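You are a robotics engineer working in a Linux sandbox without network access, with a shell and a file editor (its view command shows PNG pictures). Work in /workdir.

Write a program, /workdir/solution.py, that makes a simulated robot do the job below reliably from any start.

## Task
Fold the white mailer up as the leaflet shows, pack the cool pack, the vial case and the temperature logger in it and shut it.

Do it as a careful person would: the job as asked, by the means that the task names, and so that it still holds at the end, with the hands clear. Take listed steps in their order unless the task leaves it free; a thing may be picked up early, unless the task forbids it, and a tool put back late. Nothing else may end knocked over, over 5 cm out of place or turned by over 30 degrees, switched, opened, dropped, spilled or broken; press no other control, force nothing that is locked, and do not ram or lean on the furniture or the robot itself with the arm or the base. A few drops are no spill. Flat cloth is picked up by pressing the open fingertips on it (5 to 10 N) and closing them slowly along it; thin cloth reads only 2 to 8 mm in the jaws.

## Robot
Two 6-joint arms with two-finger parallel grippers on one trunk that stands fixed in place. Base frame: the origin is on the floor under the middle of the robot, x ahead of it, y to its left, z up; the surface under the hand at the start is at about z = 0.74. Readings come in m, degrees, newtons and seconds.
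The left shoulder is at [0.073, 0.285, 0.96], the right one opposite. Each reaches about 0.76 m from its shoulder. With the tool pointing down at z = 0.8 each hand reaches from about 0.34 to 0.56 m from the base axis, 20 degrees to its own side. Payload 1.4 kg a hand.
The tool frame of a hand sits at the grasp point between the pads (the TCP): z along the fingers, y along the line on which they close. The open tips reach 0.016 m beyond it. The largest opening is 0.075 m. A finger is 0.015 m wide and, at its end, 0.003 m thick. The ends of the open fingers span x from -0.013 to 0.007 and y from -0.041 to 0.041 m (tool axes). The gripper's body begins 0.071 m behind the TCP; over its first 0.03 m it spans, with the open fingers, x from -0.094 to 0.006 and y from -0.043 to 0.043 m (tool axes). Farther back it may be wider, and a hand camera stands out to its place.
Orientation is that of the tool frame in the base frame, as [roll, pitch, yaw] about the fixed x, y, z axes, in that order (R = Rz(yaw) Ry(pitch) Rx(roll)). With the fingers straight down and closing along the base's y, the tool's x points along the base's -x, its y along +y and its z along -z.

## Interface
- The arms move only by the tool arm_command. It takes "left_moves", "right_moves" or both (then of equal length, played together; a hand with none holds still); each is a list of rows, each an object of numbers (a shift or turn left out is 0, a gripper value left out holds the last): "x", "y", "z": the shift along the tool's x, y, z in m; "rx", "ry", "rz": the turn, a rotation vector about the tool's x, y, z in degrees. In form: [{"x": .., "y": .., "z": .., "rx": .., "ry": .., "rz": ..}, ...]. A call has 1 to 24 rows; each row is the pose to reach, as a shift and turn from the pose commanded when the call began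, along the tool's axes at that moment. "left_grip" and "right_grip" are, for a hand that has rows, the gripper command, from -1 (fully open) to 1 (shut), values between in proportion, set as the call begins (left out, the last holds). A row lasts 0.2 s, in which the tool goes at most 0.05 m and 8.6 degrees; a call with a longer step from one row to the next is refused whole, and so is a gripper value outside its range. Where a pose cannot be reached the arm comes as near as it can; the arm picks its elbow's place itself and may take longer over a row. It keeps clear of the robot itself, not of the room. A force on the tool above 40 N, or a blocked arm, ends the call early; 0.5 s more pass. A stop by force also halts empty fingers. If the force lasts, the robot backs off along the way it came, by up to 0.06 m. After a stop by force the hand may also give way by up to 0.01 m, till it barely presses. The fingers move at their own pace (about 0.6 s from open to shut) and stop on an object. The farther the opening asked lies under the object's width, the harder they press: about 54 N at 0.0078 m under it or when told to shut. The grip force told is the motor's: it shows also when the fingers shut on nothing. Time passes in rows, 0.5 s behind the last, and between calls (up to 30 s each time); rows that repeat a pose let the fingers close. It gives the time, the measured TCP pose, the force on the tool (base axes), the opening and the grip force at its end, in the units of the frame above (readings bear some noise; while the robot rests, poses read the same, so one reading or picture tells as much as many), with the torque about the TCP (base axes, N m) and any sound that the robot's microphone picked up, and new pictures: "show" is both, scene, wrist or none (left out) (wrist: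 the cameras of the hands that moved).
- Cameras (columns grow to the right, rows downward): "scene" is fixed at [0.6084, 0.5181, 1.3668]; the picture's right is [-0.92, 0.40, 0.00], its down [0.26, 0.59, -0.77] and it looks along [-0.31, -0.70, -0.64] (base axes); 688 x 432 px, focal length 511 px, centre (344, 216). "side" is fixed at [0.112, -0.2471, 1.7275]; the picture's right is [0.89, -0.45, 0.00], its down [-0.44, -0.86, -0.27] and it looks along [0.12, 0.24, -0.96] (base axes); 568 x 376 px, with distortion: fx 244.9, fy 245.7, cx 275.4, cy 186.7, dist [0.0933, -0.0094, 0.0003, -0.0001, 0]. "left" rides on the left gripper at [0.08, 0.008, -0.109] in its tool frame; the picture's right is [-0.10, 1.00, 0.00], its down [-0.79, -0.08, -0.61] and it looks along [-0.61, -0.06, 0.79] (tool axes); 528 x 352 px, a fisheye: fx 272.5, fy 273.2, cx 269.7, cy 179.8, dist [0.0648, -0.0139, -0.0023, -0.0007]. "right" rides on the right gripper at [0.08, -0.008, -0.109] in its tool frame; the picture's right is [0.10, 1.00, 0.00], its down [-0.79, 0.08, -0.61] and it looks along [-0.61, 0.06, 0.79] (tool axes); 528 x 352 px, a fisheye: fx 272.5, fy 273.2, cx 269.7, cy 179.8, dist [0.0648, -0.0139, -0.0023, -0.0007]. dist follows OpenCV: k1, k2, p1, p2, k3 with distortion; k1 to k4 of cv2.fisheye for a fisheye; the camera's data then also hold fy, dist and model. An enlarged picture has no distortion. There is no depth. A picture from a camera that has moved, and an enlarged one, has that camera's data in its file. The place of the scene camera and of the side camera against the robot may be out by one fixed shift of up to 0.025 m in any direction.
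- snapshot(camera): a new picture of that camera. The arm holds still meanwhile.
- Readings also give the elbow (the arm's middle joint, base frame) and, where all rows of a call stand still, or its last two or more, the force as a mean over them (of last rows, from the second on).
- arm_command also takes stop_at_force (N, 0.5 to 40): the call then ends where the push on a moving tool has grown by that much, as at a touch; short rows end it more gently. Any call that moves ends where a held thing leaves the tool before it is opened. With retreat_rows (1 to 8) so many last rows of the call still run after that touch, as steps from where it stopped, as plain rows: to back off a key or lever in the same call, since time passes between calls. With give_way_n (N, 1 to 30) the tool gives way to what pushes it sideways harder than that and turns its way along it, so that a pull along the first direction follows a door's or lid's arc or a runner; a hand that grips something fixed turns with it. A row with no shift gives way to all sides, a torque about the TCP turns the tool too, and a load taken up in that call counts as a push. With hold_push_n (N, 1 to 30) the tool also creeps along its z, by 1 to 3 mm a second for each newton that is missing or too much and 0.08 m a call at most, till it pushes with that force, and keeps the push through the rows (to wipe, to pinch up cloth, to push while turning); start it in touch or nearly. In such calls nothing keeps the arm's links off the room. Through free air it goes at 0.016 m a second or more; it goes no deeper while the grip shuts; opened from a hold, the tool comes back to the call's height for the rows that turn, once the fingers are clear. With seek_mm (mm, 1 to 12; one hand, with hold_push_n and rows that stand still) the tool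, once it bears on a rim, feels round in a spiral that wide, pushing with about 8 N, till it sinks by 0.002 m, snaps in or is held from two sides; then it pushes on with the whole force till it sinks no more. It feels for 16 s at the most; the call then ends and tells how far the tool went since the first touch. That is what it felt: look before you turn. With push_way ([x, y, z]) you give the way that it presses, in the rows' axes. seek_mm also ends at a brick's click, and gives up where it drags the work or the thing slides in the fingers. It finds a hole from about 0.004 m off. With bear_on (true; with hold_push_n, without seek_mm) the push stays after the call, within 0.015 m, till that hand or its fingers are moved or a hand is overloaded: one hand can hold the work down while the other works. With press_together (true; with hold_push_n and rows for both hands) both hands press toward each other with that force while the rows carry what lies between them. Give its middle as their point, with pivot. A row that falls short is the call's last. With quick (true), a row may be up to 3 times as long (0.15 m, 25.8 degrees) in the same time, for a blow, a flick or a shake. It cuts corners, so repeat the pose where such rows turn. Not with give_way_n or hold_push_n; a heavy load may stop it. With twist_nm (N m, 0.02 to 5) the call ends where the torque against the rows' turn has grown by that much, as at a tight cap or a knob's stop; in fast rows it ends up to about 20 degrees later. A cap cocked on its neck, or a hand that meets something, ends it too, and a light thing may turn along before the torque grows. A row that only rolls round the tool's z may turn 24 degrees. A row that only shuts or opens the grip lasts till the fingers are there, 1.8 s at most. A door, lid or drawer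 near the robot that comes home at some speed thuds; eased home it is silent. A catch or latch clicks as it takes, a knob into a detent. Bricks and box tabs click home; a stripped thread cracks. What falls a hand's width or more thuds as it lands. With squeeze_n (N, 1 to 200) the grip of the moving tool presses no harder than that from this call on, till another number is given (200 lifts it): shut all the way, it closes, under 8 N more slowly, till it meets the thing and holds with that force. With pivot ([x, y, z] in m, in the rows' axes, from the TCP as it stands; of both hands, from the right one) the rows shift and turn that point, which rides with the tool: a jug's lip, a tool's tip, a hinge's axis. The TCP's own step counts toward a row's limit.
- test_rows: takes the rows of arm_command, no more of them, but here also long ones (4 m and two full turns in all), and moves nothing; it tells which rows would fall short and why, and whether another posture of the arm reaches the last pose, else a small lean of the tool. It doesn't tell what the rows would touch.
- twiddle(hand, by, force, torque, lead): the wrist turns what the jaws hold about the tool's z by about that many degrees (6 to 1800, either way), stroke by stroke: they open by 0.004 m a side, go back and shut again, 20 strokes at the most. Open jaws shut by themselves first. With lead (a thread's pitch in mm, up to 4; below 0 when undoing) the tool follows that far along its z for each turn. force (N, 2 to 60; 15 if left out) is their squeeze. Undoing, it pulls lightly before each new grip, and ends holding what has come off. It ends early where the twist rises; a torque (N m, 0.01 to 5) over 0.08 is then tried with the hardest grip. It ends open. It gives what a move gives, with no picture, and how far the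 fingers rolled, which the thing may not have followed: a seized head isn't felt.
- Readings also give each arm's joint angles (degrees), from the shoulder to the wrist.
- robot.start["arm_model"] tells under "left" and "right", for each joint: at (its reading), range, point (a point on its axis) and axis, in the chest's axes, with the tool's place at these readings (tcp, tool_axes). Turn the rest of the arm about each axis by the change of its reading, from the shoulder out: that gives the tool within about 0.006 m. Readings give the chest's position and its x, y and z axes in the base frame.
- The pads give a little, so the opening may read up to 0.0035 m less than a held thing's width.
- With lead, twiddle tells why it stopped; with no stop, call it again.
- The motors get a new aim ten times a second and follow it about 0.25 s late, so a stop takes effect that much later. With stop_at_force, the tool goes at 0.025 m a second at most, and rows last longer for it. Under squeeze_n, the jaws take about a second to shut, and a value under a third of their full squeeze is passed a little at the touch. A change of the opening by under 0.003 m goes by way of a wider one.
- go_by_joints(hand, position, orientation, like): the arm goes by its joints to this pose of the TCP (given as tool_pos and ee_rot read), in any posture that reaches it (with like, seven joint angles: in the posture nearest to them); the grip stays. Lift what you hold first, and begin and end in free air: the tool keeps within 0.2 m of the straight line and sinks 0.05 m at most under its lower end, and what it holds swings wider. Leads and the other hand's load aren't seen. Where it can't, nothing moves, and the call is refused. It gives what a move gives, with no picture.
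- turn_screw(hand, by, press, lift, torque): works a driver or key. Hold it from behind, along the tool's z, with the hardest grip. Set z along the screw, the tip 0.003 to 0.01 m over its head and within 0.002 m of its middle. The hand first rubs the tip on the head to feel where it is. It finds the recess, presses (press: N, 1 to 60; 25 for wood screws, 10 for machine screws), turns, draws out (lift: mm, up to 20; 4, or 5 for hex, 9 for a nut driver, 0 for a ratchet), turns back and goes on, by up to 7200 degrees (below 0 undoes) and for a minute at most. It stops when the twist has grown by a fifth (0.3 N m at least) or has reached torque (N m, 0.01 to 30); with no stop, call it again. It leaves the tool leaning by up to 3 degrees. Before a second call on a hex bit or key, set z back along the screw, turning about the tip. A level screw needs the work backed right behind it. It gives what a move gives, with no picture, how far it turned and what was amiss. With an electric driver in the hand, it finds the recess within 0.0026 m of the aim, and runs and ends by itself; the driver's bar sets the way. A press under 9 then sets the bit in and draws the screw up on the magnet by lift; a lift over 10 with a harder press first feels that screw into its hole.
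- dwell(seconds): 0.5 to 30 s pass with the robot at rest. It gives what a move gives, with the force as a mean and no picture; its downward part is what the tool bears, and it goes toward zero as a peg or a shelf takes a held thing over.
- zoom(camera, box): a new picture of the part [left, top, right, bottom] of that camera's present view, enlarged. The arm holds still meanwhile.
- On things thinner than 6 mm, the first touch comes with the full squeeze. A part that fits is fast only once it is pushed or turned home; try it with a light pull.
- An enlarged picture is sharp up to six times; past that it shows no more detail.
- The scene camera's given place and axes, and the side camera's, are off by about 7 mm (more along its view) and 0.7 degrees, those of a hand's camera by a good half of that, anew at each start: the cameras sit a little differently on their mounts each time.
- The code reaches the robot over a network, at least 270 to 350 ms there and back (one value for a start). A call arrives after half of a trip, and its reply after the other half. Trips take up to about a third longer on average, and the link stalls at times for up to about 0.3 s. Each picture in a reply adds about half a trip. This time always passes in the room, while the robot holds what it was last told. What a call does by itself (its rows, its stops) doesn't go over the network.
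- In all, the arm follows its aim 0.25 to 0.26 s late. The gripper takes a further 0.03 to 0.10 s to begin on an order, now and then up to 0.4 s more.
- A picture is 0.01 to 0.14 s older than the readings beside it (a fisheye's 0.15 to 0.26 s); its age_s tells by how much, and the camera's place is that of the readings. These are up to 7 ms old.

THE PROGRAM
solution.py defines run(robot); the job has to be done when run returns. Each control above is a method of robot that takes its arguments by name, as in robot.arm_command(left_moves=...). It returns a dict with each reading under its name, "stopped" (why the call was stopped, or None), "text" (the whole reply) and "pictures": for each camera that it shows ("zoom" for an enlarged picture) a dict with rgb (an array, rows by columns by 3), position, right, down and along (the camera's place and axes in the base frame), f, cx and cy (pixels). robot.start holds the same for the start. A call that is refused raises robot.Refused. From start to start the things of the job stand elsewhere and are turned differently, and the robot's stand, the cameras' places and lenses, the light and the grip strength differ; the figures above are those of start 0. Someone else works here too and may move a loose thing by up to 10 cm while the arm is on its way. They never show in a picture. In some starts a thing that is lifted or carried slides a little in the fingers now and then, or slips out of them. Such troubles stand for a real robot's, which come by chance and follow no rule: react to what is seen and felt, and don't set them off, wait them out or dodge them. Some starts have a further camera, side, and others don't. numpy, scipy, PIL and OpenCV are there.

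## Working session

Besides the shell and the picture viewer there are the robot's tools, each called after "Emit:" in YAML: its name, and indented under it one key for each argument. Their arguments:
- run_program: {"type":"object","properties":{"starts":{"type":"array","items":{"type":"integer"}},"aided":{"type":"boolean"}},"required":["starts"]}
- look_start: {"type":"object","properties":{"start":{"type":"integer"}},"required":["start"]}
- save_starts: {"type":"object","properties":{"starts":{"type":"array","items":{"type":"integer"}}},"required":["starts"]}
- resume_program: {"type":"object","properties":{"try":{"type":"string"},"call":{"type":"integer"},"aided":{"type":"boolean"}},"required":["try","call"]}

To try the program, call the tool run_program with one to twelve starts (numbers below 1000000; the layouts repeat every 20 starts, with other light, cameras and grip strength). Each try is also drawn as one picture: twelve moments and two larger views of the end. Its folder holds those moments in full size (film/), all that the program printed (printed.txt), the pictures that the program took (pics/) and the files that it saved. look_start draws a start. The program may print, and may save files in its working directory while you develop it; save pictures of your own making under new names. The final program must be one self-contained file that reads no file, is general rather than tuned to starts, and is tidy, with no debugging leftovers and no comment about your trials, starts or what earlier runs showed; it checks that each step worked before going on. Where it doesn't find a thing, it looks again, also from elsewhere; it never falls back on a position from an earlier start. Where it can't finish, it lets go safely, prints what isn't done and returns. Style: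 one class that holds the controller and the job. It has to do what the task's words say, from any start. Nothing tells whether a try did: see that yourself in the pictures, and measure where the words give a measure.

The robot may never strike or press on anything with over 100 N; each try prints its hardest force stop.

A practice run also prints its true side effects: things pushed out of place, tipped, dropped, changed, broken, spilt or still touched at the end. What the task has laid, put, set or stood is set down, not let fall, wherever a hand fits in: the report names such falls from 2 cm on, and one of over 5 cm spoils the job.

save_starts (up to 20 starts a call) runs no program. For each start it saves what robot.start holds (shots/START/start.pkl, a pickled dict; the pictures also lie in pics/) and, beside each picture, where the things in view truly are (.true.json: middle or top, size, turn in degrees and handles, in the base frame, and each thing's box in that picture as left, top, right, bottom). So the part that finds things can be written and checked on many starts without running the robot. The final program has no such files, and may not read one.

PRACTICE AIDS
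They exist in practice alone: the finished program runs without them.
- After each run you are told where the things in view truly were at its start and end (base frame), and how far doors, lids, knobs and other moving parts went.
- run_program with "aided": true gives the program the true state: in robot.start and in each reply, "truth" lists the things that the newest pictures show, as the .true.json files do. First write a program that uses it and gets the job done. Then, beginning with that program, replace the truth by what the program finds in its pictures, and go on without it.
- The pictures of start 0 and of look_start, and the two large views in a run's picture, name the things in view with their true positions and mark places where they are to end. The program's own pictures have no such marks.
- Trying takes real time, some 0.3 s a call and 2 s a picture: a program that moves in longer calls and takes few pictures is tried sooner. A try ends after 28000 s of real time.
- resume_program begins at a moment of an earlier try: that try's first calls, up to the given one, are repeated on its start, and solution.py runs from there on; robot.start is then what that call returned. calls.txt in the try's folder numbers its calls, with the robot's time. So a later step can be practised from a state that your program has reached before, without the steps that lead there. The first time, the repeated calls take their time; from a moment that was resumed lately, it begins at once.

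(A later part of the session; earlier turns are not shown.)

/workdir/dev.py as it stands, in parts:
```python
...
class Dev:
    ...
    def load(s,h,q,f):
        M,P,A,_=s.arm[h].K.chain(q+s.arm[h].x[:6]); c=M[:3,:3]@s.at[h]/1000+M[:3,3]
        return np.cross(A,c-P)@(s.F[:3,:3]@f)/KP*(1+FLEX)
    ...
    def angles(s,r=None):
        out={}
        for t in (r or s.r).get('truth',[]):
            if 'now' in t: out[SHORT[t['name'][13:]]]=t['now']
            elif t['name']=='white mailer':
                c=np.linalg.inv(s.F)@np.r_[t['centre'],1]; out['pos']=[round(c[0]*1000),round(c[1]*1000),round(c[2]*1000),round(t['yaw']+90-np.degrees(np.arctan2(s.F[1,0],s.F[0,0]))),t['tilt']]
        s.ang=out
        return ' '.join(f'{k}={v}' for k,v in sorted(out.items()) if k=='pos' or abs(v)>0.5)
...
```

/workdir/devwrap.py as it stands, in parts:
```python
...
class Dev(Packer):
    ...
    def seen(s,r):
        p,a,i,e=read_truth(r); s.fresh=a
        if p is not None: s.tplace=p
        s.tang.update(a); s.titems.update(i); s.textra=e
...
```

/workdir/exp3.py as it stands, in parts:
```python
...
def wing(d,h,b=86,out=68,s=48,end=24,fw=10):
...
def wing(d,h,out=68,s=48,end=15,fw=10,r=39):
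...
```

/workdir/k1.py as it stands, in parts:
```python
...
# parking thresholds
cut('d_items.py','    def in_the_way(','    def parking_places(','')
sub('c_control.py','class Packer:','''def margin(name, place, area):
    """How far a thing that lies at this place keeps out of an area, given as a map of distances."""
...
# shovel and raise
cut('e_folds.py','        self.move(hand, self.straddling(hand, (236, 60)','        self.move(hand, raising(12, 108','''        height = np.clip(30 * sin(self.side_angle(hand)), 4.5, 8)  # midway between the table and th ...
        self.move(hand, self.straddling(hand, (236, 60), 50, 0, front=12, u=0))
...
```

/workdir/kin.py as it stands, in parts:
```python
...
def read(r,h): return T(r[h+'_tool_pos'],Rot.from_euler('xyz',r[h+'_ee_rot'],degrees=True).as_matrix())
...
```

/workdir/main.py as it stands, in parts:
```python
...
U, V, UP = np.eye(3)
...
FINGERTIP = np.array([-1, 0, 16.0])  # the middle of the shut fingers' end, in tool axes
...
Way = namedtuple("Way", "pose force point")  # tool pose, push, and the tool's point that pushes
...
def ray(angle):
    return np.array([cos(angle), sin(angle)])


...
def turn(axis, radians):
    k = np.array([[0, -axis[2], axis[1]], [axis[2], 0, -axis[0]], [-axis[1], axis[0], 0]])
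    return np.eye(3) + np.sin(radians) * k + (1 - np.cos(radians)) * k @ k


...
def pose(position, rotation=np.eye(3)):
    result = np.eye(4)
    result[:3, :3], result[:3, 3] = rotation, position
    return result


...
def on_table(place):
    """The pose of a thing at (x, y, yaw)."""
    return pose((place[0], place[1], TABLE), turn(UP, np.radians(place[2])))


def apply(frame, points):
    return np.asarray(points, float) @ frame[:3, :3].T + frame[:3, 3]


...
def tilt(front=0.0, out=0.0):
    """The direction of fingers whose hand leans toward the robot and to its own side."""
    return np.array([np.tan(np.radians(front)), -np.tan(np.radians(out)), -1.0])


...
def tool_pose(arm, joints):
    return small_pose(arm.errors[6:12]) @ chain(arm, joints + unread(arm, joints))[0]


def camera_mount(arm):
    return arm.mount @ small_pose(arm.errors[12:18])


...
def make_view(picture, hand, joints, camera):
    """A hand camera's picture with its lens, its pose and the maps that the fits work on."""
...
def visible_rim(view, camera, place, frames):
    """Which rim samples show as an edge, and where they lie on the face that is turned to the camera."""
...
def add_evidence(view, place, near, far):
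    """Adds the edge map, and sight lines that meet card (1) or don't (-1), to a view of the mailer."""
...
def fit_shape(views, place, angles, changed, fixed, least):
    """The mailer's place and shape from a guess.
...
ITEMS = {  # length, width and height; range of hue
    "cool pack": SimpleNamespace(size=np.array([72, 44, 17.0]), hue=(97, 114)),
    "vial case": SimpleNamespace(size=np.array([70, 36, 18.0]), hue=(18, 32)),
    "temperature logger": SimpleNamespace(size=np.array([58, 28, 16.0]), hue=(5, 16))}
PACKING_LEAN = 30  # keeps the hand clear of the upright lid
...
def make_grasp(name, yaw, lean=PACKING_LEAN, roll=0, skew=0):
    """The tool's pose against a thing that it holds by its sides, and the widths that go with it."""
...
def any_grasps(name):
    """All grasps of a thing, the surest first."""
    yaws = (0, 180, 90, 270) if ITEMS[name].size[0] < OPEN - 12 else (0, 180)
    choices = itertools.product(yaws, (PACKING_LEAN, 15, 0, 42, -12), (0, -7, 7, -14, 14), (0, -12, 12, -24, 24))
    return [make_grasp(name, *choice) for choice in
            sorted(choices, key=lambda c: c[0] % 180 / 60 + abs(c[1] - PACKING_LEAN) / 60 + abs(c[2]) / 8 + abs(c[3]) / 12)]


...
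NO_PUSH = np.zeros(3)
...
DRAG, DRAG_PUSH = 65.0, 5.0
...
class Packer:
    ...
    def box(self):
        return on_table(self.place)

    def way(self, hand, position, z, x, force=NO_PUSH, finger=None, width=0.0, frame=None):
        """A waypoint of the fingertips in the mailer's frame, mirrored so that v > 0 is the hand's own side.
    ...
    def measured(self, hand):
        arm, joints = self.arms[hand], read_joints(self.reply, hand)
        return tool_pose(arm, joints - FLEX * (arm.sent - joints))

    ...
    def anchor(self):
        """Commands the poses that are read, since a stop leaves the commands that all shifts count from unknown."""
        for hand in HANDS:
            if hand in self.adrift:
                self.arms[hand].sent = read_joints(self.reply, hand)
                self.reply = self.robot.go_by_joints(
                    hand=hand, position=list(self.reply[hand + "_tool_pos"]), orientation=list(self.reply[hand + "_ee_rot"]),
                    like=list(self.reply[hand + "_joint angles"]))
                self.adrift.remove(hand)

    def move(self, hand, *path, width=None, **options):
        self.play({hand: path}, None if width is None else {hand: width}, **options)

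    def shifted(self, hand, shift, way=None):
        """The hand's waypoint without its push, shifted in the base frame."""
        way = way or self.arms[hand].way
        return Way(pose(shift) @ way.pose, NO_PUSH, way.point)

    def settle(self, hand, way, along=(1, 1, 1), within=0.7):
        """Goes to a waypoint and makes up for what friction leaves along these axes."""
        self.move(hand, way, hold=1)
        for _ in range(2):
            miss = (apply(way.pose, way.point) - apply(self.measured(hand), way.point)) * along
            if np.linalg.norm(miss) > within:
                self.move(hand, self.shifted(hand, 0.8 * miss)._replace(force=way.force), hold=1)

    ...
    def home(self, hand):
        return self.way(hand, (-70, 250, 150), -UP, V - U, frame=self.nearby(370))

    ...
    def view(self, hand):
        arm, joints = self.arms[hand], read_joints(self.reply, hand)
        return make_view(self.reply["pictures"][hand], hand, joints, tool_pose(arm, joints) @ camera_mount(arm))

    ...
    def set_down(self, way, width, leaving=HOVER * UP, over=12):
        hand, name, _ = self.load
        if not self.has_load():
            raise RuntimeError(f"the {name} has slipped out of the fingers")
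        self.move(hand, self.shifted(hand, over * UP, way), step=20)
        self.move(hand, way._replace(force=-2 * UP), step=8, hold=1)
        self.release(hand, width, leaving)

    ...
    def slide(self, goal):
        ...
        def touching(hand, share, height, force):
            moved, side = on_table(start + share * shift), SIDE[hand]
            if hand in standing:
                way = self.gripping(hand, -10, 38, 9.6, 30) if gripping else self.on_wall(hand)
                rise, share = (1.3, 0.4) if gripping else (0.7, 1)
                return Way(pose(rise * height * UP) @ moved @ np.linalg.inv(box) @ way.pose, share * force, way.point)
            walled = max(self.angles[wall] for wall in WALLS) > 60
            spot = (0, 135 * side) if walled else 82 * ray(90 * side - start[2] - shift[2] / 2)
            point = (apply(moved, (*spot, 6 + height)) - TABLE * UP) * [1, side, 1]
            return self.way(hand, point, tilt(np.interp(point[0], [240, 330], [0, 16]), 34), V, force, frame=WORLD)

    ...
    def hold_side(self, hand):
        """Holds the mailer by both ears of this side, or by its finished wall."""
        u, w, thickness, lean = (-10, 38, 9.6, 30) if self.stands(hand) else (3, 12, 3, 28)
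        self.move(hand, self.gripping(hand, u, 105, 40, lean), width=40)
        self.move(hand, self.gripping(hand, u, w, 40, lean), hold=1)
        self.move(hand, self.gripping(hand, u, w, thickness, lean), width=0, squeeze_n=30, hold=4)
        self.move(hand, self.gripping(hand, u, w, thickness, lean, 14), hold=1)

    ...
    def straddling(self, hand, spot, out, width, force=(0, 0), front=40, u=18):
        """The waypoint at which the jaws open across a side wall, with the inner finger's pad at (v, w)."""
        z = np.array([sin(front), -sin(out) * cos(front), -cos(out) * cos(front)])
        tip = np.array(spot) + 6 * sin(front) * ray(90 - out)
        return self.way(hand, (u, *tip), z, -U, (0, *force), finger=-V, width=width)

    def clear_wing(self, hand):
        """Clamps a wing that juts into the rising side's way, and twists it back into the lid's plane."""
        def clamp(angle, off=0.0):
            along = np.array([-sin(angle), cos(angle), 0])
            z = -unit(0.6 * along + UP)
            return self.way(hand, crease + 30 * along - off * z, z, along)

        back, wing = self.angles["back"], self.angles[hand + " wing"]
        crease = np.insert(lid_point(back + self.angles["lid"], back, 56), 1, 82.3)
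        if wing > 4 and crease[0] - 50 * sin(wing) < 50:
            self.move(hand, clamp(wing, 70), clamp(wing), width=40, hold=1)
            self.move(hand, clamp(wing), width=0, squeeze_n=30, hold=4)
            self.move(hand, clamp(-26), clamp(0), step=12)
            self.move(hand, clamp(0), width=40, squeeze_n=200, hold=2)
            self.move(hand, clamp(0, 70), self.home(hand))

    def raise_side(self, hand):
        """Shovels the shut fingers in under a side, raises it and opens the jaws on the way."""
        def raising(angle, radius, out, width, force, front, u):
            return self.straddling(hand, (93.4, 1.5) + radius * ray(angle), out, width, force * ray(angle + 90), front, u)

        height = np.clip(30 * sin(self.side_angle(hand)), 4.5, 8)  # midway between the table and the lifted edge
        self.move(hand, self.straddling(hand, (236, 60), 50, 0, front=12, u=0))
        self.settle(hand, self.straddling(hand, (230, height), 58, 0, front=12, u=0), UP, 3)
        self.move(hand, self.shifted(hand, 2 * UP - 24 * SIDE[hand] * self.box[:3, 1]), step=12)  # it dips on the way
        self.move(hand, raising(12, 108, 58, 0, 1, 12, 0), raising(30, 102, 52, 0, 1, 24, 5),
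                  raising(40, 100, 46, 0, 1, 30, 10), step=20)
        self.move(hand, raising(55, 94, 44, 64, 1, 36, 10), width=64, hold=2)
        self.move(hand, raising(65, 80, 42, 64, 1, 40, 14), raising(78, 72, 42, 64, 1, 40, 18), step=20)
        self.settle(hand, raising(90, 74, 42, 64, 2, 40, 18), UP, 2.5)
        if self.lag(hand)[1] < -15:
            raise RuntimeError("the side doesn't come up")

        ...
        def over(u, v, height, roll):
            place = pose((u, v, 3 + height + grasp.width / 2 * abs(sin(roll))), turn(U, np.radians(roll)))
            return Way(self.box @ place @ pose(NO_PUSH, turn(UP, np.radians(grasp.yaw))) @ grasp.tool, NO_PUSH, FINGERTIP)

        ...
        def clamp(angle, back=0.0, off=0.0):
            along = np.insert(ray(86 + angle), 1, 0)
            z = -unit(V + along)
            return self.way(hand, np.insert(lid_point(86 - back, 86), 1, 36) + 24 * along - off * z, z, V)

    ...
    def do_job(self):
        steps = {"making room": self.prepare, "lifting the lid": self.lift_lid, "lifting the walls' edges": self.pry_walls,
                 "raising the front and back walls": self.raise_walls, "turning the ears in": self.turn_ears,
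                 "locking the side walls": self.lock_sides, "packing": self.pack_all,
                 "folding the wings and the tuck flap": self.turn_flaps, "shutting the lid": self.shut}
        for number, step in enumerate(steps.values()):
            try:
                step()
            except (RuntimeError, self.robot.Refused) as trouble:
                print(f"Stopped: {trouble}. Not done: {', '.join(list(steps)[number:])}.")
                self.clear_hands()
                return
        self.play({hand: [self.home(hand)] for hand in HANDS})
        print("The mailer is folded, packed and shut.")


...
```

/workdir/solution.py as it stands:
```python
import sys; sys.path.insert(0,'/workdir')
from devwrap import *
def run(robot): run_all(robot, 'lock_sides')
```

```bash
cd /workdir; cut -c1-190 runs/068_start38/log.txt | head -30; echo ...; tail -4 runs/068_start38/log.txt | cut -c1-200; echo =====; grep -v "raise_side\|roll_side\|let_go\|retire" runs/069_start38/log.txt | cut -c1-190
```

```text
state ('066_start38', 325)
326 holding:1459 r [-66.5 248.8 149.5] e[-1.3 -2.5 -0.5] |  
327 hold_side:1435 l [-10.3  71.3 108.6] e[-0.3  1.3  0.6] w40 |  
328 hold_side:1436 l [-8.  68.2 45.4] e[ 2.  -1.8  4.4] w40 |  
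329 hold_side:1437 l [-10.3  85.4  42.6] e[-0.3  0.2  1.6] w9 g39 | Li=102 
330 hold_side:1438 l [-10.4  83.   41.4] e[-0.4 -2.2  0.4] F[  0.   0. -14.] w9 g39 |  
331 clear_wing:1628 r [ 50.1 111.6 118.9] e[ 2.1 -0.   2.4] w40 |  
332 clear_wing:1629 r [ 46.8 111.2 115.9] e[-1.1 -0.5 -0.5] w2 g31 | Rw=13 lid=1 
333 clear_wing:1630 r [ 54.  111.8 116.1] e[-0.4 -0.5 -0.3] w2 g31 | Rw=0 
334 clear_wing:1631 r [ 54.3 111.3 115.2] e[-0.  -1.  -1.2] w40 |  
335 clear_wing:1632 r [-64.8 247.8 149.1] e[ 0.4 -3.5 -0.9] w40 |  
336 raise_side:1640 r [  0.  236.7  61.6] e[ 0.  -0.3  0.8] w40 |  
337 raise_side:1641 r [ -1.7 230.2  21.2] e[-1.7 -0.8 14.6] w40 |  
338 raise_side:1641 r [ -0.3 230.2  21.6] e[-0.3 -0.9 26.6] w40 |  
339 raise_side:1641 r [ -0.2 230.7  21.4] e[-0.2 -0.4 38.5] w40 |  
340 raise_side:1642 (l e[ 5.9 -3.9  4.8] f[ 0.6 -0.5  0.8]) r [  6.2 218.6  27. ] e[ 6.2 11.6 42. ] w40 |  dp[ 2.  -1.   0.1] stopped in row 3 (right hand): the force on the tool passed its 
  clear_hands stopped in row 3 (right hand): the force on the tool passed its limit at 40 N (the readings are from after the stop); the commanded pose is now the measured one
341 try_to:1304 l [-12.2  89.   41.7] e[-3.8  0.5 -1.3] w39 | Lt=78 dp[ 0.6 -1.6  0.1]
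342 try_to:1304 l [-28.8  99.7 110.7] e[-5.1  3.1 -8.2] w39 |  dp[ 0.6 -1.5  0.1]
343 try_to:1304 r [ 11.9 216.5  36. ] e[ 2.5 -4.7 13.8] w70 |  dp[ 0.6 -1.5  0.1]
344 try_to:1304 r [  1.  252.   79.8] e[-0.5 -2.9 -5.8] w70 |  dp[ 0.6 -1.6  0.1]
345 look:1066 l [-50.7 114.7 142.8] e[-4.6  1.7 -6.5] w75 r [-43.4 112.9 139.5] e[-1.7 -1.8 -9.8] w75 |  
  look [398.6 -51.   -1.2] err [-0.1  0.4 -0.1] sh 0.73 10s F=90 B=89 Lfe=90 Lbe=90 Lo=90 Lt=86/78 Li=94/101 Rfe=85 Rbe=88 Rw=12/0 Ri=12 amiss ['Lfe']
== 347 look t=823.8 real=79
348 holding:1459 r [-66.8 250.  149.5] e[-1.9 -1.4 -0.5] |  
349 hold_side:1435 l [-12.   71.5 108.2] e[-2.   1.5  0.2] w39 |  
350 hold_side:1436 l [-9.5 69.6 43.8] e[ 0.5 -0.4  2.8] w39 |  
351 hold_side:1437 l [-8.9 85.9 42.4] e[1.1 0.7 1.4] w9 g31 |  
352 hold_side:1438 l [-10.1  82.9  40.9] e[-0.1 -2.3 -0.1] F[  0.   0. -14.] w9 g31 |  
353 clear_wing:1628 (l e[-0.5 -2.  -0.2] f[ 0.9 -0.5 13.2]) r [ 47.9 112.2 119.2] e[0.7 0.5 2.8] w40 |  
...
    raise RuntimeError(f"gave up on {goal}")
RuntimeError: gave up on a locked right side

== 429 end t=1036.2 real=372
=====
state ('065_start38', 246)
== 246 turn_ears t=608.2 real=0
== 246 end t=608.2 real=0
247 lock_side:1893 l [-72.1 248.1 151. ] e[-1.2 -1.7  1. ] w75 |  
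248 right_wall:1421 r [-24.7  70.6  30.9] e[ 1.5 -1.4  1.9] w36 |  
249 right_wall:1422 r [-26.9  88.7  28. ] e[-0.8  0.2 -1. ] w3 g16 | Rfe=90 
250 right_wall:1423 r [-23.1  88.3  24. ] e[ 0.  -0.2 -0.7] F[ 0. -0. -7.] w3 g16 | F=90 
251 right_wall:1424 r [-24.9  88.1  26.7] e[-0.2 -0.4 -0.4] w3 g16 | F=87 
252 right_wall:1425 r [-25.   87.9  26.7] e[-0.3 -0.6 -0.4] w36 | Rfe=86 
253 right_wall:1426 r [-25.6  71.3  73.6] e[-0.9 -0.7 -3.5] w36 |  
254 right_wall:1421 r [31.7 68.9 46.6] e[-0.  -3.1  4.1] w36 |  
255 right_wall:1422 r [32.7 87.9 44.9] e[ 0.9 -0.6  2.3] w2 g25 |  dp[0.9 2.7 0. ]
256 right_wall:1423 r [21.2 84.7 37.9] e[-0.2 -3.8  1.7] F[ 0. -0. -7.] w2 g25 | B=93 dp[0.9 2.7 0. ]
257 right_wall:1424 r [26.1 87.8 39.9] e[ 2.6 -0.7  1.9] w2 g24 | Rbe=91 B=90 dp[2.7 2.7 0.5]
258 right_wall:1425 r [26.1 87.2 39.3] e[ 2.6 -1.3  1.3] w36 | Rbe=89 dp[2.8 2.7 0.9]
259 right_wall:1426 r [22.5 72.1 84. ] e[-1.   0.1 -4. ] w36 |  dp[2.8 2.7 0.9]
260 look:1066 l [-42.8 114.4 152.4] e[1.5 0.7 3.2] w75 r [-44.4 111.9 149.5] e[-0.9 -2.1  0.3] w75 |  dp[2.8 2.6 0.7]
  look [401.6 -48.1   0.5] err [-0.5 -0.6 -0. ] sh 0.83 3s F=88 B=90 Lfe=83 Lbe=88 Li=15 Rfe=85 Rbe=88 Rw=13 Ri=10
== 260 look t=638.0 real=38
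261 holding:1459 l [-69.  247.7 150.1] e[-1.2 -2.9  0.1] |  
262 hold_side:1435 r [  0.8  71.  107.9] e[-2.2  1.   0.1] w40 |  
263 hold_side:1436 r [ 4.3 68.  18.1] e[ 1.3 -2.   3.3] w40 | Rw=12 B=83 
264 hold_side:1437 r [ 2.3 87.6 15.3] e[-0.7 -0.9  0.5] w2 g30 | Rfe=90 
265 hold_side:1438 r [ 3.2 85.8 14.1] e[ 0.2 -2.7 -0.7] F[  0.  -0. -14.] w2 g30 |  
284 fold_side:1694 l [17.6 83.5 24.2] e[-0.4 -2.3  0.3] w17 g22 | Li=88 Lt=80 
285 fold_side:1698 l [16.3 85.2 25.1] e[-1.7 -0.1  2.2] w9 g22 | Li=110 Lt=70 
289 latch:1706 l [19.6 75.1 25.7] e[ 1.6 -9.6  2.9] F[ 0.  0. -4.] w10 g18 | Li=106 Lbe=90 Lt=74 dp[ 3.8 -7.5 -1. ]
290 latch:1706 l [21.  64.6 23.6] e[  3.  -19.7   0.8] F[ 0.  0. -6.] w14 g15 | Li=101 Lt=80 dp[  5.5 -19.   -0.5] heard: click
291 latch:1708 l [20.1 80.2 23.3] e[ 2.1 -5.1  0.5] w10 g9 |  dp[ 2.8 -7.  -0.4]
292 latch:1712 l [18.4 81.7 22.3] e[ 0.4 -3.6 -0.6] w35 |  dp[ 2.8 -6.7 -0.4]
294 look:1066 l [-43.3 115.5 147.7] e[-0.4  1.3 -1.6] w75 r [-43.6 115.1 148.9] e[ 1.2  1.6 -0.3] w75 |  dp[ 2.6 -6.6 -0.9]
  look [403.6 -55.   -0. ] err [-0.6 -0.4  0.4] sh 0.78 3s F=88 B=83 Lfe=90 Lbe=90 Lo=90 Lt=86/79 Li=94/100 Rfe=86 Rbe=89 Rw=12 Ri=10
== 294 look t=704.8 real=169
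295 holding:1459 r [-70.6 247.2 149.3] e[-0.7 -2.9 -0.7] |  
296 hold_side:1435 l [-11.   71.4 107.4] e[-1.   1.4 -0.6] w40 |  
297 hold_side:1436 l [-9.  69.  44.3] e[ 1.  -1.   3.3] w40 |  
298 hold_side:1437 l [-9.3 84.3 41.6] e[ 0.7 -0.9  0.6] w9 g28 |  
299 hold_side:1438 l [-9.9 81.9 40.5] e[ 0.1 -3.3 -0.5] F[  0.   0. -14.] w9 g28 |  
316 fold_side:1694 r [13.5 83.1 21.7] e[-4.5 -2.7 -2.1] w17 g22 | Ro=89 Ri=90 Rt=79 dp[2.1 0.6 0.9]
317 fold_side:1698 r [13.9 86.1 22.4] e[-4.1  0.8 -0.5] w9 g22 | Ri=110 Rt=70 dp[2.1 0.6 0.9]
321 latch:1706 r [16.5 77.9 21.4] e[-1.5 -6.9 -1.5] F[ 0. -0. -4.] w11 g16 | Ri=105 Ro=90 Rt=76 dp[4.5 7.1 1.3]
322 latch:1706 r [18.3 70.1 20.4] e[  0.3 -14.2  -2.3] F[ 0. -0. -6.] w14 g13 | Ri=100 Rt=80 dp[ 5.  15.6  0.9] heard: click
323 latch:1708 r [17.8 82.8 21.6] e[-0.2 -2.5 -1.2] w9 g11 |  dp[5.5 5.6 0.7]
324 latch:1712 r [16.6 83.9 21. ] e[-1.4 -1.4 -1.9] w35 |  dp[5.5 4.4 0.7]
326 look:1066 l [-45.7 114.3 147.9] e[-1.8  0.5 -1.3] w75 r [-42.7 115.3 149.1] e[ 1.2  1.4 -0.2] w75 |  dp[5.5 4.2 0.5]
  look [408.9 -50.    0.5] err [-0.1  0.8  0. ] sh 0.66 3s F=88 B=84 Lfe=90 Lbe=90 Lo=90 Lt=86/79 Li=94/100 Rfe=90 Rbe=90 Rw=11 Ro=89 Rt=86/79 Ri=94/100 amiss ['base', 'Rfe', 'Rbe']
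== 326 look t=767.4 real=273
== 326 lock_sides t=767.4 real=273
== 326 end t=767.4 real=273
== 326 end t=767.4 real=273
```

```bash
cd /workdir; cat > /tmp/hb.py <<'EOF'
import glob,re,sys,numpy as np
for f in sorted(glob.glob(sys.argv[1]+'/log.txt')):
    L=open(f).read().split('\n'); tr={}; out=[]; on=False; n=0
    for l in L:
        if 'turn_ears t=' in l: on=True; out.append(f"B{tr.get('B')} w{tr.get('Rw')} :")
        if '|' not in l: continue
        ch=dict(re.findall(r'(\w+)=(-?\d+)',l.split('|')[1])); tr.update(ch)
        fn=re.match(r'\d+ (\w+)',l)[1]
        if on:
            if fn=='raise_side': break
            if fn=='hold_side': n+=1
            if 'B' in ch or (fn=='hold_side' and n==2): out.append(f"{fn[:5]}{n or ''}={ch.get('B','-')}"+(''.join(re.findall(r' dp\[[^\]]*\]',l)) if fn=='hold_side' else ''))
    print(f.split('/')[1],*out)
EOF
python3 /tmp/hb.py 'runs/06[345]*'; grep -n "PACKING_LEAN" src/b_vision.py
```

```text
063_start1 B85 w11 : right=84
063_start13
063_start14 B82 w12 : right=88 right=86 hold=84
063_start15 B81 w11 : right=85 right=83
063_start16 B85 w11 : hold=87
063_start19 B84 w11 : right=86 right=85
063_start2 B85 w12 : right=89 right=86 hold=83
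063_start25 B86 w10 : right=84
063_start38 B82 w16 : right=87 right=84 hold=83
063_start4 B83 w11 : right=85 right=83
063_start7 B86 w12 :
063_start8 B82 w11 : right=86 right=83
064_start1
064_start13 B82 w13 : right=87 right=86
064_start14 B83 w16 : right=89 right=87 hold=84
064_start15 B86 w11 :
064_start16 B86 w11 :
064_start21 B83 w13 : right=88 right=85
064_start23 B85 w12 :
064_start33 B82 w15 : right=88 right=86 hold=84
064_start34 B83 w16 : right=86 right=83
064_start36 B84 w13 : right=86 right=84
064_start38 B83 w14 : right=86 right=84
064_start8
065_start1 B76 w14 : right=83 right=81 right=92 right=89 hold_2=85
065_start21 B80 w13 : right=86 right=84 right=88 right=86 hold_2=85 dp[ 1.   1.6 -0.1]
065_start38 B77 w13 : right=84 right=81 right=84 right=82 hold_2=- dp[0.7 3.7 0.5]
065_start42 B80 w14 : right=93 right=90 right=93 right=90 hold_2=88 dp[2.2 1.6 0.7]
065_start44 B80 w11 : right=88 right=86 right=92 right=89 hold_2=84
065_start46 B76 w11 : right=83 right=81 right=91 right=88 hold_2=85 dp[ 2.2  1.8 -0.4]
065_start49 B78 w12 : right=86 right=85 right=87 right=85 hold_2=- dp[2.8 0.7 0.2]
065_start50 B80 w13 : right=85 right=83 right=86 right=84 hold_2=-
065_start51 B81 w15 : right=93 right=90 right=93 right=90 hold_2=86 dp[-0.2  2.   0.9]
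065_start52 B81 w15 : right=93 right=90 right=93 right=91 hold_2=85 dp[2.1 1.3 0.6]
065_start57 B75 w11 : right=86 right=85 right=86 right=85 hold_2=- dp[2.3 1.7 0.2]
065_start8 B81 w12 : right=88 right=86 right=93 right=90 hold_2=85
270:PACKING_LEAN = 30  # keeps the hand clear of the upright lid
310:def make_grasp(name, yaw, lean=PACKING_LEAN, roll=0, skew=0):
326:    choices = itertools.product(yaws, (PACKING_LEAN, 15, 0, 42, -12), (0, -7, 7, -14, 14), (0, -12, 12, -24, 24))
328:            sorted(choices, key=lambda c: c[0] % 180 / 60 + abs(c[1] - PACKING_LEAN) / 60 + abs(c[2]) / 8 + abs(c[3]) / 12)]
```

```bash
cd /workdir && cat > /tmp/e5.py <<'EOF'
import sys; sys.path.insert(0,'/workdir'); from ed import *
f='e_folds.py'
sub(f,'''self.straddling(hand, (236, 60), 50, 0, front=12, u=0))''','''self.straddling(hand, (236, 60), 50, 0, front=12, u=0), width=0)''')
sub(f,'''            self.move(hand, clamp(0, 70), self.home(hand))
''','''            self.move(hand, clamp(0, 70), self.home(hand))
            self.angles[hand + " wing"] = 0.0
''')
sub(f,'(3, 12, 3, 28)','(3.5, 12, 3, 31)')
sub('c_control.py','''            if np.linalg.norm(miss) > within:
''','''            if np.linalg.norm(miss) > 14:
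                raise RuntimeError(f"something is in the {hand} hand's way")
            if np.linalg.norm(miss) > within:
''')
EOF
python3 /tmp/e5.py && ./build.sh
python3 check.py sideL,sideR,unwing "[(395,0,0),(385,-60,4),(385,20,-4)]"
python3 - <<'EOF'
import ast,re
s=open('/workdir/main.py').read(); t=ast.parse(s)
names=set()
for n in ast.walk(t):
    if isinstance(n,ast.FunctionDef): names.add(n.name)
for n in t.body:
    if isinstance(n,ast.Assign):
        for x in ast.walk(n):
            if isinstance(x,ast.Name) and isinstance(x.ctx,ast.Store): names.add(x.id)
print('unused',[n for n in names if len(re.findall(r'\b'+n+r'\b',s))<2])
for f in ast.walk(t):
    if isinstance(f,ast.FunctionDef):
        st={x.id for x in ast.walk(f) if isinstance(x,ast.Name) and isinstance(x.ctx,ast.Store)}|{a.arg for a in f.args.args}
        ld={x.id for x in ast.walk(f) if isinstance(x,ast.Name) and isinstance(x.ctx,ast.Load)}
        u=st-ld-{'_','self'}
        if u: print('unused local',f.name,u)
for i,l in enumerate(s.split('\n'),1):
    if len(l)>120: print(i,len(l),l)
EOF
python3 - <<'EOF'
import glob,re,numpy as np,collections
mx=collections.defaultdict(float)
for f in glob.glob('/workdir/runs/06[45]*/log.txt'):
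    L=open(f).read().split('\n')
    for a,b in zip(L,L[1:]):
        m=[re.match(r'\d+ (\w+):(\d+) (?:\(.*?\) )?([lr]) \[([^\]]*)\] e\[([^\]]*)\]',x) for x in (a,b)]
        if all(m) and m[0].group(1,2)==m[1].group(1,2) and m[0][1] in('bear','raise_lid','raise_side','pack'):
            e=np.array(m[0][5].split(),float); v=abs(e[2]) if m[0][1].startswith('raise') else np.linalg.norm(e)
            k=f[14:17],m[0][1],m[0][2]; mx[k]=max(mx[k],v)
print({k:round(v,1) for k,v in sorted(mx.items())})
EOF
```

```text
sideL joint 21 elbow 90 plat 27 arms 50 behind -83 left -434 table 18 card 9
sideR joint 18 elbow 94 plat 20 arms 50 behind -83 left -233 table 18 card 16
unwing joint 7 elbow 68 plat 20 arms 53 behind -91 left -233 table 94 card 25
unused ['__init__']
unused local visible_rim {'view'}
unused local make_grasp {'length'}
689 122     return SimpleNamespace(tool=pose(height * UP - rotation @ FINGERTIP, rotation), width=width, opening=opening, yaw=yaw)
701 124             sorted(choices, key=lambda c: c[0] % 180 / 60 + abs(c[1] - PACKING_LEAN) / 60 + abs(c[2]) / 8 + abs(c[3]) / 12)]
908 125                     hand=hand, position=list(self.reply[hand + "_tool_pos"]), orientation=list(self.reply[hand + "_ee_rot"]),
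1007 121                     miss = np.linalg.inv(on_table(place) @ seen.camera) @ tool_pose(arm, seen.joints) @ camera_mount(arm)
1246 127         places = [np.array([*spot, yaw + twist]) for spot, yaw in zip(spots, outward) for twist in (0, 180, 30, 210, -30, 150)]
1289 122         pull = next((pull for pull in pulls if all(np.linalg.norm(to - DRAG * pull[:2]) > 80 for to in others)), pulls[0])
1290 121         stances = ((tilt(front, out), x) for front in (0, -20, 20, -35, 35) for out in (0, 20, -20) for x in (-U, V, -V))
1341 121         """Slides the mailer toward a place. Each hand presses on the card, or grips its side wall if that's finished."""
1443 121         """The waypoint at which one fingertip bears on a finished side wall, just outside the path of the lid's wing."""
1585 125         self.move("right", self.shifted("right", -135 * self.box[:3, 1]), self.way("right", (20, 230, 130), tilt(0, 45), -U))
1600 123             self.move(hand, self.way(hand, (15, 200, 60), tilt(22, 45), V), self.way(hand, (45, 155, 28), tilt(22, 45), V),
1640 122             return self.straddling(hand, (93.4, 1.5) + radius * ray(angle), out, width, force * ray(angle + 90), front, u)
1735 122             return Way(self.box @ place @ pose(NO_PUSH, turn(UP, np.radians(grasp.yaw))) @ grasp.tool, NO_PUSH, FINGERTIP)
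1743 122         self.set_down(over(3, slot, 0, roll), grasp.width + 8, 85 * UP - 12 * self.box[:3, 0], 3 if entry != slot else 12)
1933 123         steps = {"making room": self.prepare, "lifting the lid": self.lift_lid, "lifting the walls' edges": self.pry_walls,
{('064', 'bear', '1388'): np.float64(7.2), ('064', 'pack', '1687'): np.float64(2.4), ('064', 'pack', '1689'): np.float64(5.2), ('064', 'raise_lid', '1539'): np.float64(4.8), ('064', 'raise_side', '1610'): np.float64(3.0), ('064', 'raise_side', '1616'): np.float64(12.0), ('065', 'bear', '1396'): np.float64(7.1), ('065', 'pack', '1701'): np.float64(2.8), ('065', 'pack', '1703'): np.float64(5.2), ('065', 'raise_lid', '1549'): np.float64(5.4), ('065', 'raise_side', '1626'): np.float64(10.1)}
```

```bash
cd /workdir && grep -n "def visible_rim" -A14 src/b_vision.py; grep -n "visible_rim" src/*.py; sed -n 308,328p src/b_vision.py
```

```text
111:def visible_rim(view, camera, place, frames):
112-    """Which rim samples show as an edge, and where they lie on the face that is turned to the camera."""
113-    eye = unapply(on_table(place), camera[:3, 3])
114-    facing = np.sign([unapply(frame, eye)[2] - 1.5 for frame in frames])
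115-    flat = RIM.point + 1.5 * facing[RIM.panel, None] * UP
116-    hidden = first_hit(frames, eye, folded(frames, RIM.panel, flat)) < 0.992
117-    backed = np.isfinite(first_hit(frames, eye, folded(frames, RIM.panel, flat + 4 * RIM.normal)))
118-    return ~hidden & (RIM.cut | ~backed), flat
119-
120-
121-def rim_pixels(view, camera, place, frames, numbers, flat):
122-    return project(view, apply(on_table(place), folded(frames, numbers, flat)), camera)
123-
124-
125-def measure_rim(view, camera, place, frames, reach):
src/b_vision.py:111:def visible_rim(view, camera, place, frames):
src/b_vision.py:127:    shown, flat = visible_rim(view, camera, place, frames)
src/b_vision.py:217:        shown, flat = visible_rim(view, view.camera, place, frames)


def make_grasp(name, yaw, lean=PACKING_LEAN, roll=0, skew=0):
    """The tool's pose against a thing that it holds by its sides, and the widths that go with it."""
    rotation = turn(UP, np.radians(yaw + skew)) @ axes(tilt(lean, roll), -U)
    length, width = ITEMS[name].size[[1, 0] if yaw % 180 else [0, 1]]
    opening = min(OPEN, width + 26 + abs(skew) / 2)
    height = 3 + 6.5 * abs(sin(lean)) + width / 2 * abs(sin(roll))
    return SimpleNamespace(tool=pose(height * UP - rotation @ FINGERTIP, rotation), width=width, opening=opening, yaw=yaw)


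def packing_grasps(name):
    return [make_grasp(name, yaw) for yaw in (0, 180)]


def any_grasps(name):
    """All grasps of a thing, the surest first."""
    yaws = (0, 180, 90, 270) if ITEMS[name].size[0] < OPEN - 12 else (0, 180)
    choices = itertools.product(yaws, (PACKING_LEAN, 15, 0, 42, -12), (0, -7, 7, -14, 14), (0, -12, 12, -24, 24))
    return [make_grasp(name, *choice) for choice in
            sorted(choices, key=lambda c: c[0] % 180 / 60 + abs(c[1] - PACKING_LEAN) / 60 + abs(c[2]) / 8 + abs(c[3]) / 12)]
```

```bash
cd /workdir && cat > /tmp/e6.py <<'EOF'
import sys; sys.path.insert(0,'/workdir'); from ed import *
f='b_vision.py'
sub(f,'def visible_rim(view, camera,','def visible_rim(camera,')
sub(f,'= visible_rim(view, camera,','= visible_rim(camera,')
sub(f,'= visible_rim(view, view.camera,','= visible_rim(view.camera,')
sub(f,'length, width = ITEMS[name].size[[1, 0] if yaw % 180 else [0, 1]]','width = ITEMS[name].size[0 if yaw % 180 else 1]')
sub(f,'''    return SimpleNamespace(tool=pose(height * UP - rotation @ FINGERTIP, rotation), width=width, opening=opening, yaw=yaw)
''','''    tool = pose(height * UP - rotation @ FINGERTIP, rotation)
    return SimpleNamespace(tool=tool, width=width, opening=opening, yaw=yaw)
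''')
sub(f,'''    """All grasps of a thing, the surest first."""
''','''    """All grasps of a thing, the surest first."""
    def risk(choice):
        yaw, lean, roll, skew = choice
        return yaw % 180 / 60 + abs(lean - PACKING_LEAN) / 60 + abs(roll) / 8 + abs(skew) / 12

''')
cut(f,'    return [make_grasp(name, *choice) for choice in\n',None,'''    return [make_grasp(name, *choice) for choice in sorted(choices, key=risk)]
''')
f='c_control.py'
cut(f,'            miss = (apply(way.pose, way.point) - apply(self.measured(hand), way.point)) * along','            if np.linalg.norm(miss) > within:','''            reached = apply(self.measured(hand), way.point)
            miss, lag = ((apply(goal.pose, way.point) - reached) * along for goal in (way, self.arms[hand].way))
            if np.linalg.norm(lag) > 20:
                raise RuntimeError(f"something is in the {hand} hand's way")
''')
cut(f,'                self.reply = self.robot.go_by_joints(','                self.adrift.remove(hand)','''                position, orientation, joints = (list(self.reply[f"{hand}_{reading}"])
                                                 for reading in ("tool_pos", "ee_rot", "joint angles"))
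                self.reply = self.robot.go_by_joints(hand=hand, position=position, orientation=orientation, like=joints)
''')
sub(f,'''                    miss = np.linalg.inv(on_table(place) @ seen.camera) @ tool_pose(arm, seen.joints) @ camera_mount(arm)
''','''                    camera = tool_pose(arm, seen.joints) @ camera_mount(arm)
                    miss = np.linalg.inv(on_table(place) @ seen.camera) @ camera
''')
f='d_items.py'
sub(f,'''        places = [np.array([*spot, yaw + twist]) for spot, yaw in zip(spots, outward) for twist in (0, 180, 30, 210, -30, 150)]
''','''        places = [np.array([*spot, yaw + twist]) for spot, yaw in zip(spots, outward)
                  for twist in (0, 180, 30, 210, -30, 150)]
''')
sub(f,'''        pull = next((pull for pull in pulls if all(np.linalg.norm(to - DRAG * pull[:2]) > 80 for to in others)), pulls[0])
        stances = ((tilt(front, out), x) for front in (0, -20, 20, -35, 35) for out in (0, 20, -20) for x in (-U, V, -V))
''','''        free = (pull for pull in pulls if all(np.linalg.norm(to - DRAG * pull[:2]) > 80 for to in others))
        pull = next(free, pulls[0])
        stances = ((tilt(front, out), x) for front in (0, -20, 20, -35, 35) for out in (0, 20, -20)
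                   for x in (-U, V, -V))
''')
sub(f,'''Each hand presses on the card, or grips its side wall if that's finished."""''','''Each hand presses on the card, or grips its finished side wall."""''')
sub(f,'''                rise, share = (1.3, 0.4) if gripping else (0.7, 1)
                return Way(pose(rise * height * UP) @ moved @ np.linalg.inv(box) @ way.pose, share * force, way.point)
''','''                rise, part = (1.3, 0.4) if gripping else (0.7, 1)
                return Way(pose(rise * height * UP) @ moved @ np.linalg.inv(box) @ way.pose, part * force, way.point)
''')
f='e_folds.py'
sub(f,'''on a finished side wall, just outside the path of the lid's wing."""''','''on a finished side wall, just outside the wing's path."""''')
sub(f,'''        self.move("right", self.shifted("right", -135 * self.box[:3, 1]), self.way("right", (20, 230, 130), tilt(0, 45), -U))
''','''        self.move("right", self.shifted("right", -135 * self.box[:3, 1]),
                  self.way("right", (20, 230, 130), tilt(0, 45), -U))
''')
sub(f,'''            self.move(hand, self.way(hand, (15, 200, 60), tilt(22, 45), V), self.way(hand, (45, 155, 28), tilt(22, 45), V),
''','''            self.move(hand, *(self.way(hand, spot, tilt(22, 45), V) for spot in ((15, 200, 60), (45, 155, 28))),
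''')
sub(f,'''            return self.straddling(hand, (93.4, 1.5) + radius * ray(angle), out, width, force * ray(angle + 90), front, u)
''','''            spot = (93.4, 1.5) + radius * ray(angle)
            return self.straddling(hand, spot, out, width, force * ray(angle + 90), front, u)
''')
sub(f,'''            return Way(self.box @ place @ pose(NO_PUSH, turn(UP, np.radians(grasp.yaw))) @ grasp.tool, NO_PUSH, FINGERTIP)
''','''            place = place @ pose((0, 0, 0), turn(UP, np.radians(grasp.yaw)))
            return Way(self.box @ place @ grasp.tool, NO_PUSH, FINGERTIP)
''')
sub(f,'''        self.set_down(over(3, slot, 0, roll), grasp.width + 8, 85 * UP - 12 * self.box[:3, 0], 3 if entry != slot else 12)
''','''        leaving = 85 * UP - 12 * self.box[:3, 0]
        self.set_down(over(3, slot, 0, roll), grasp.width + 8, leaving, 3 if entry != slot else 12)
''')
cut('f_job.py','        steps = {"making room"','        for number, step','''        steps = {"making room": self.prepare,
                 "lifting the lid": self.lift_lid,
                 "lifting the walls' edges": self.pry_walls,
                 "raising the front and back walls": self.raise_walls,
                 "turning the ears in": self.turn_ears,
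                 "locking the side walls": self.lock_sides,
                 "packing": self.pack_all,
                 "folding the wings and the tuck flap": self.turn_flaps,
                 "shutting the lid": self.shut}
''')
EOF
tail -3 src/b_vision.py; python3 /tmp/e6.py && ./build.sh && awk 'length>120{print FNR": "length}' main.py; wc -l main.py; python3 check.py all "[(395,0,0)]" 2>&1 | grep -i "fail\|error\|Trace" ; python3 - <<'EOF'
import sys; sys.path.insert(0,'/workdir')
import pickle,glob,numpy as np,main
from main import *
print([ (g.yaw,g.width) for g in any_grasps('temperature logger')[::140]])
sh=pickle.load(open('/workdir/runs/069_start38/shots.pkl','rb'))[-2:]
views=[make_view(s['picture'],s['hand'],s['joints'],s['camera']) for s in sh]
for v in views: add_evidence(v,sh[-1]['place'],200,700)
f=fit_shape(views,sh[-1]['place'],sh[-1]['angles'],{},set(),{}); print(f.place,f.share)
EOF
```

```text
    choices = itertools.product(yaws, (PACKING_LEAN, 15, 0, 42, -12), (0, -7, 7, -14, 14), (0, -12, 12, -24, 24))
    return [make_grasp(name, *choice) for choice in
            sorted(choices, key=lambda c: c[0] % 180 / 60 + abs(c[1] - PACKING_LEAN) / 60 + abs(c[2]) / 8 + abs(c[3]) / 12)]
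1967 main.py
   FAIL (395, 0, 0) the right hand can't reach that far ['pry_wing:1545', 'pry:1501', 'move:917']
[(0, np.float64(28.0)), (180, np.float64(28.0)), (180, np.float64(28.0)), (90, np.float64(58.0))]
[408.96594008 -50.02614553   0.55249062] 0.6841243862520459
```

```bash
cd /workdir && cp main.py solution.py && cp main.py main_070.py && cp -r src src_070
```

```text
(no output)
```

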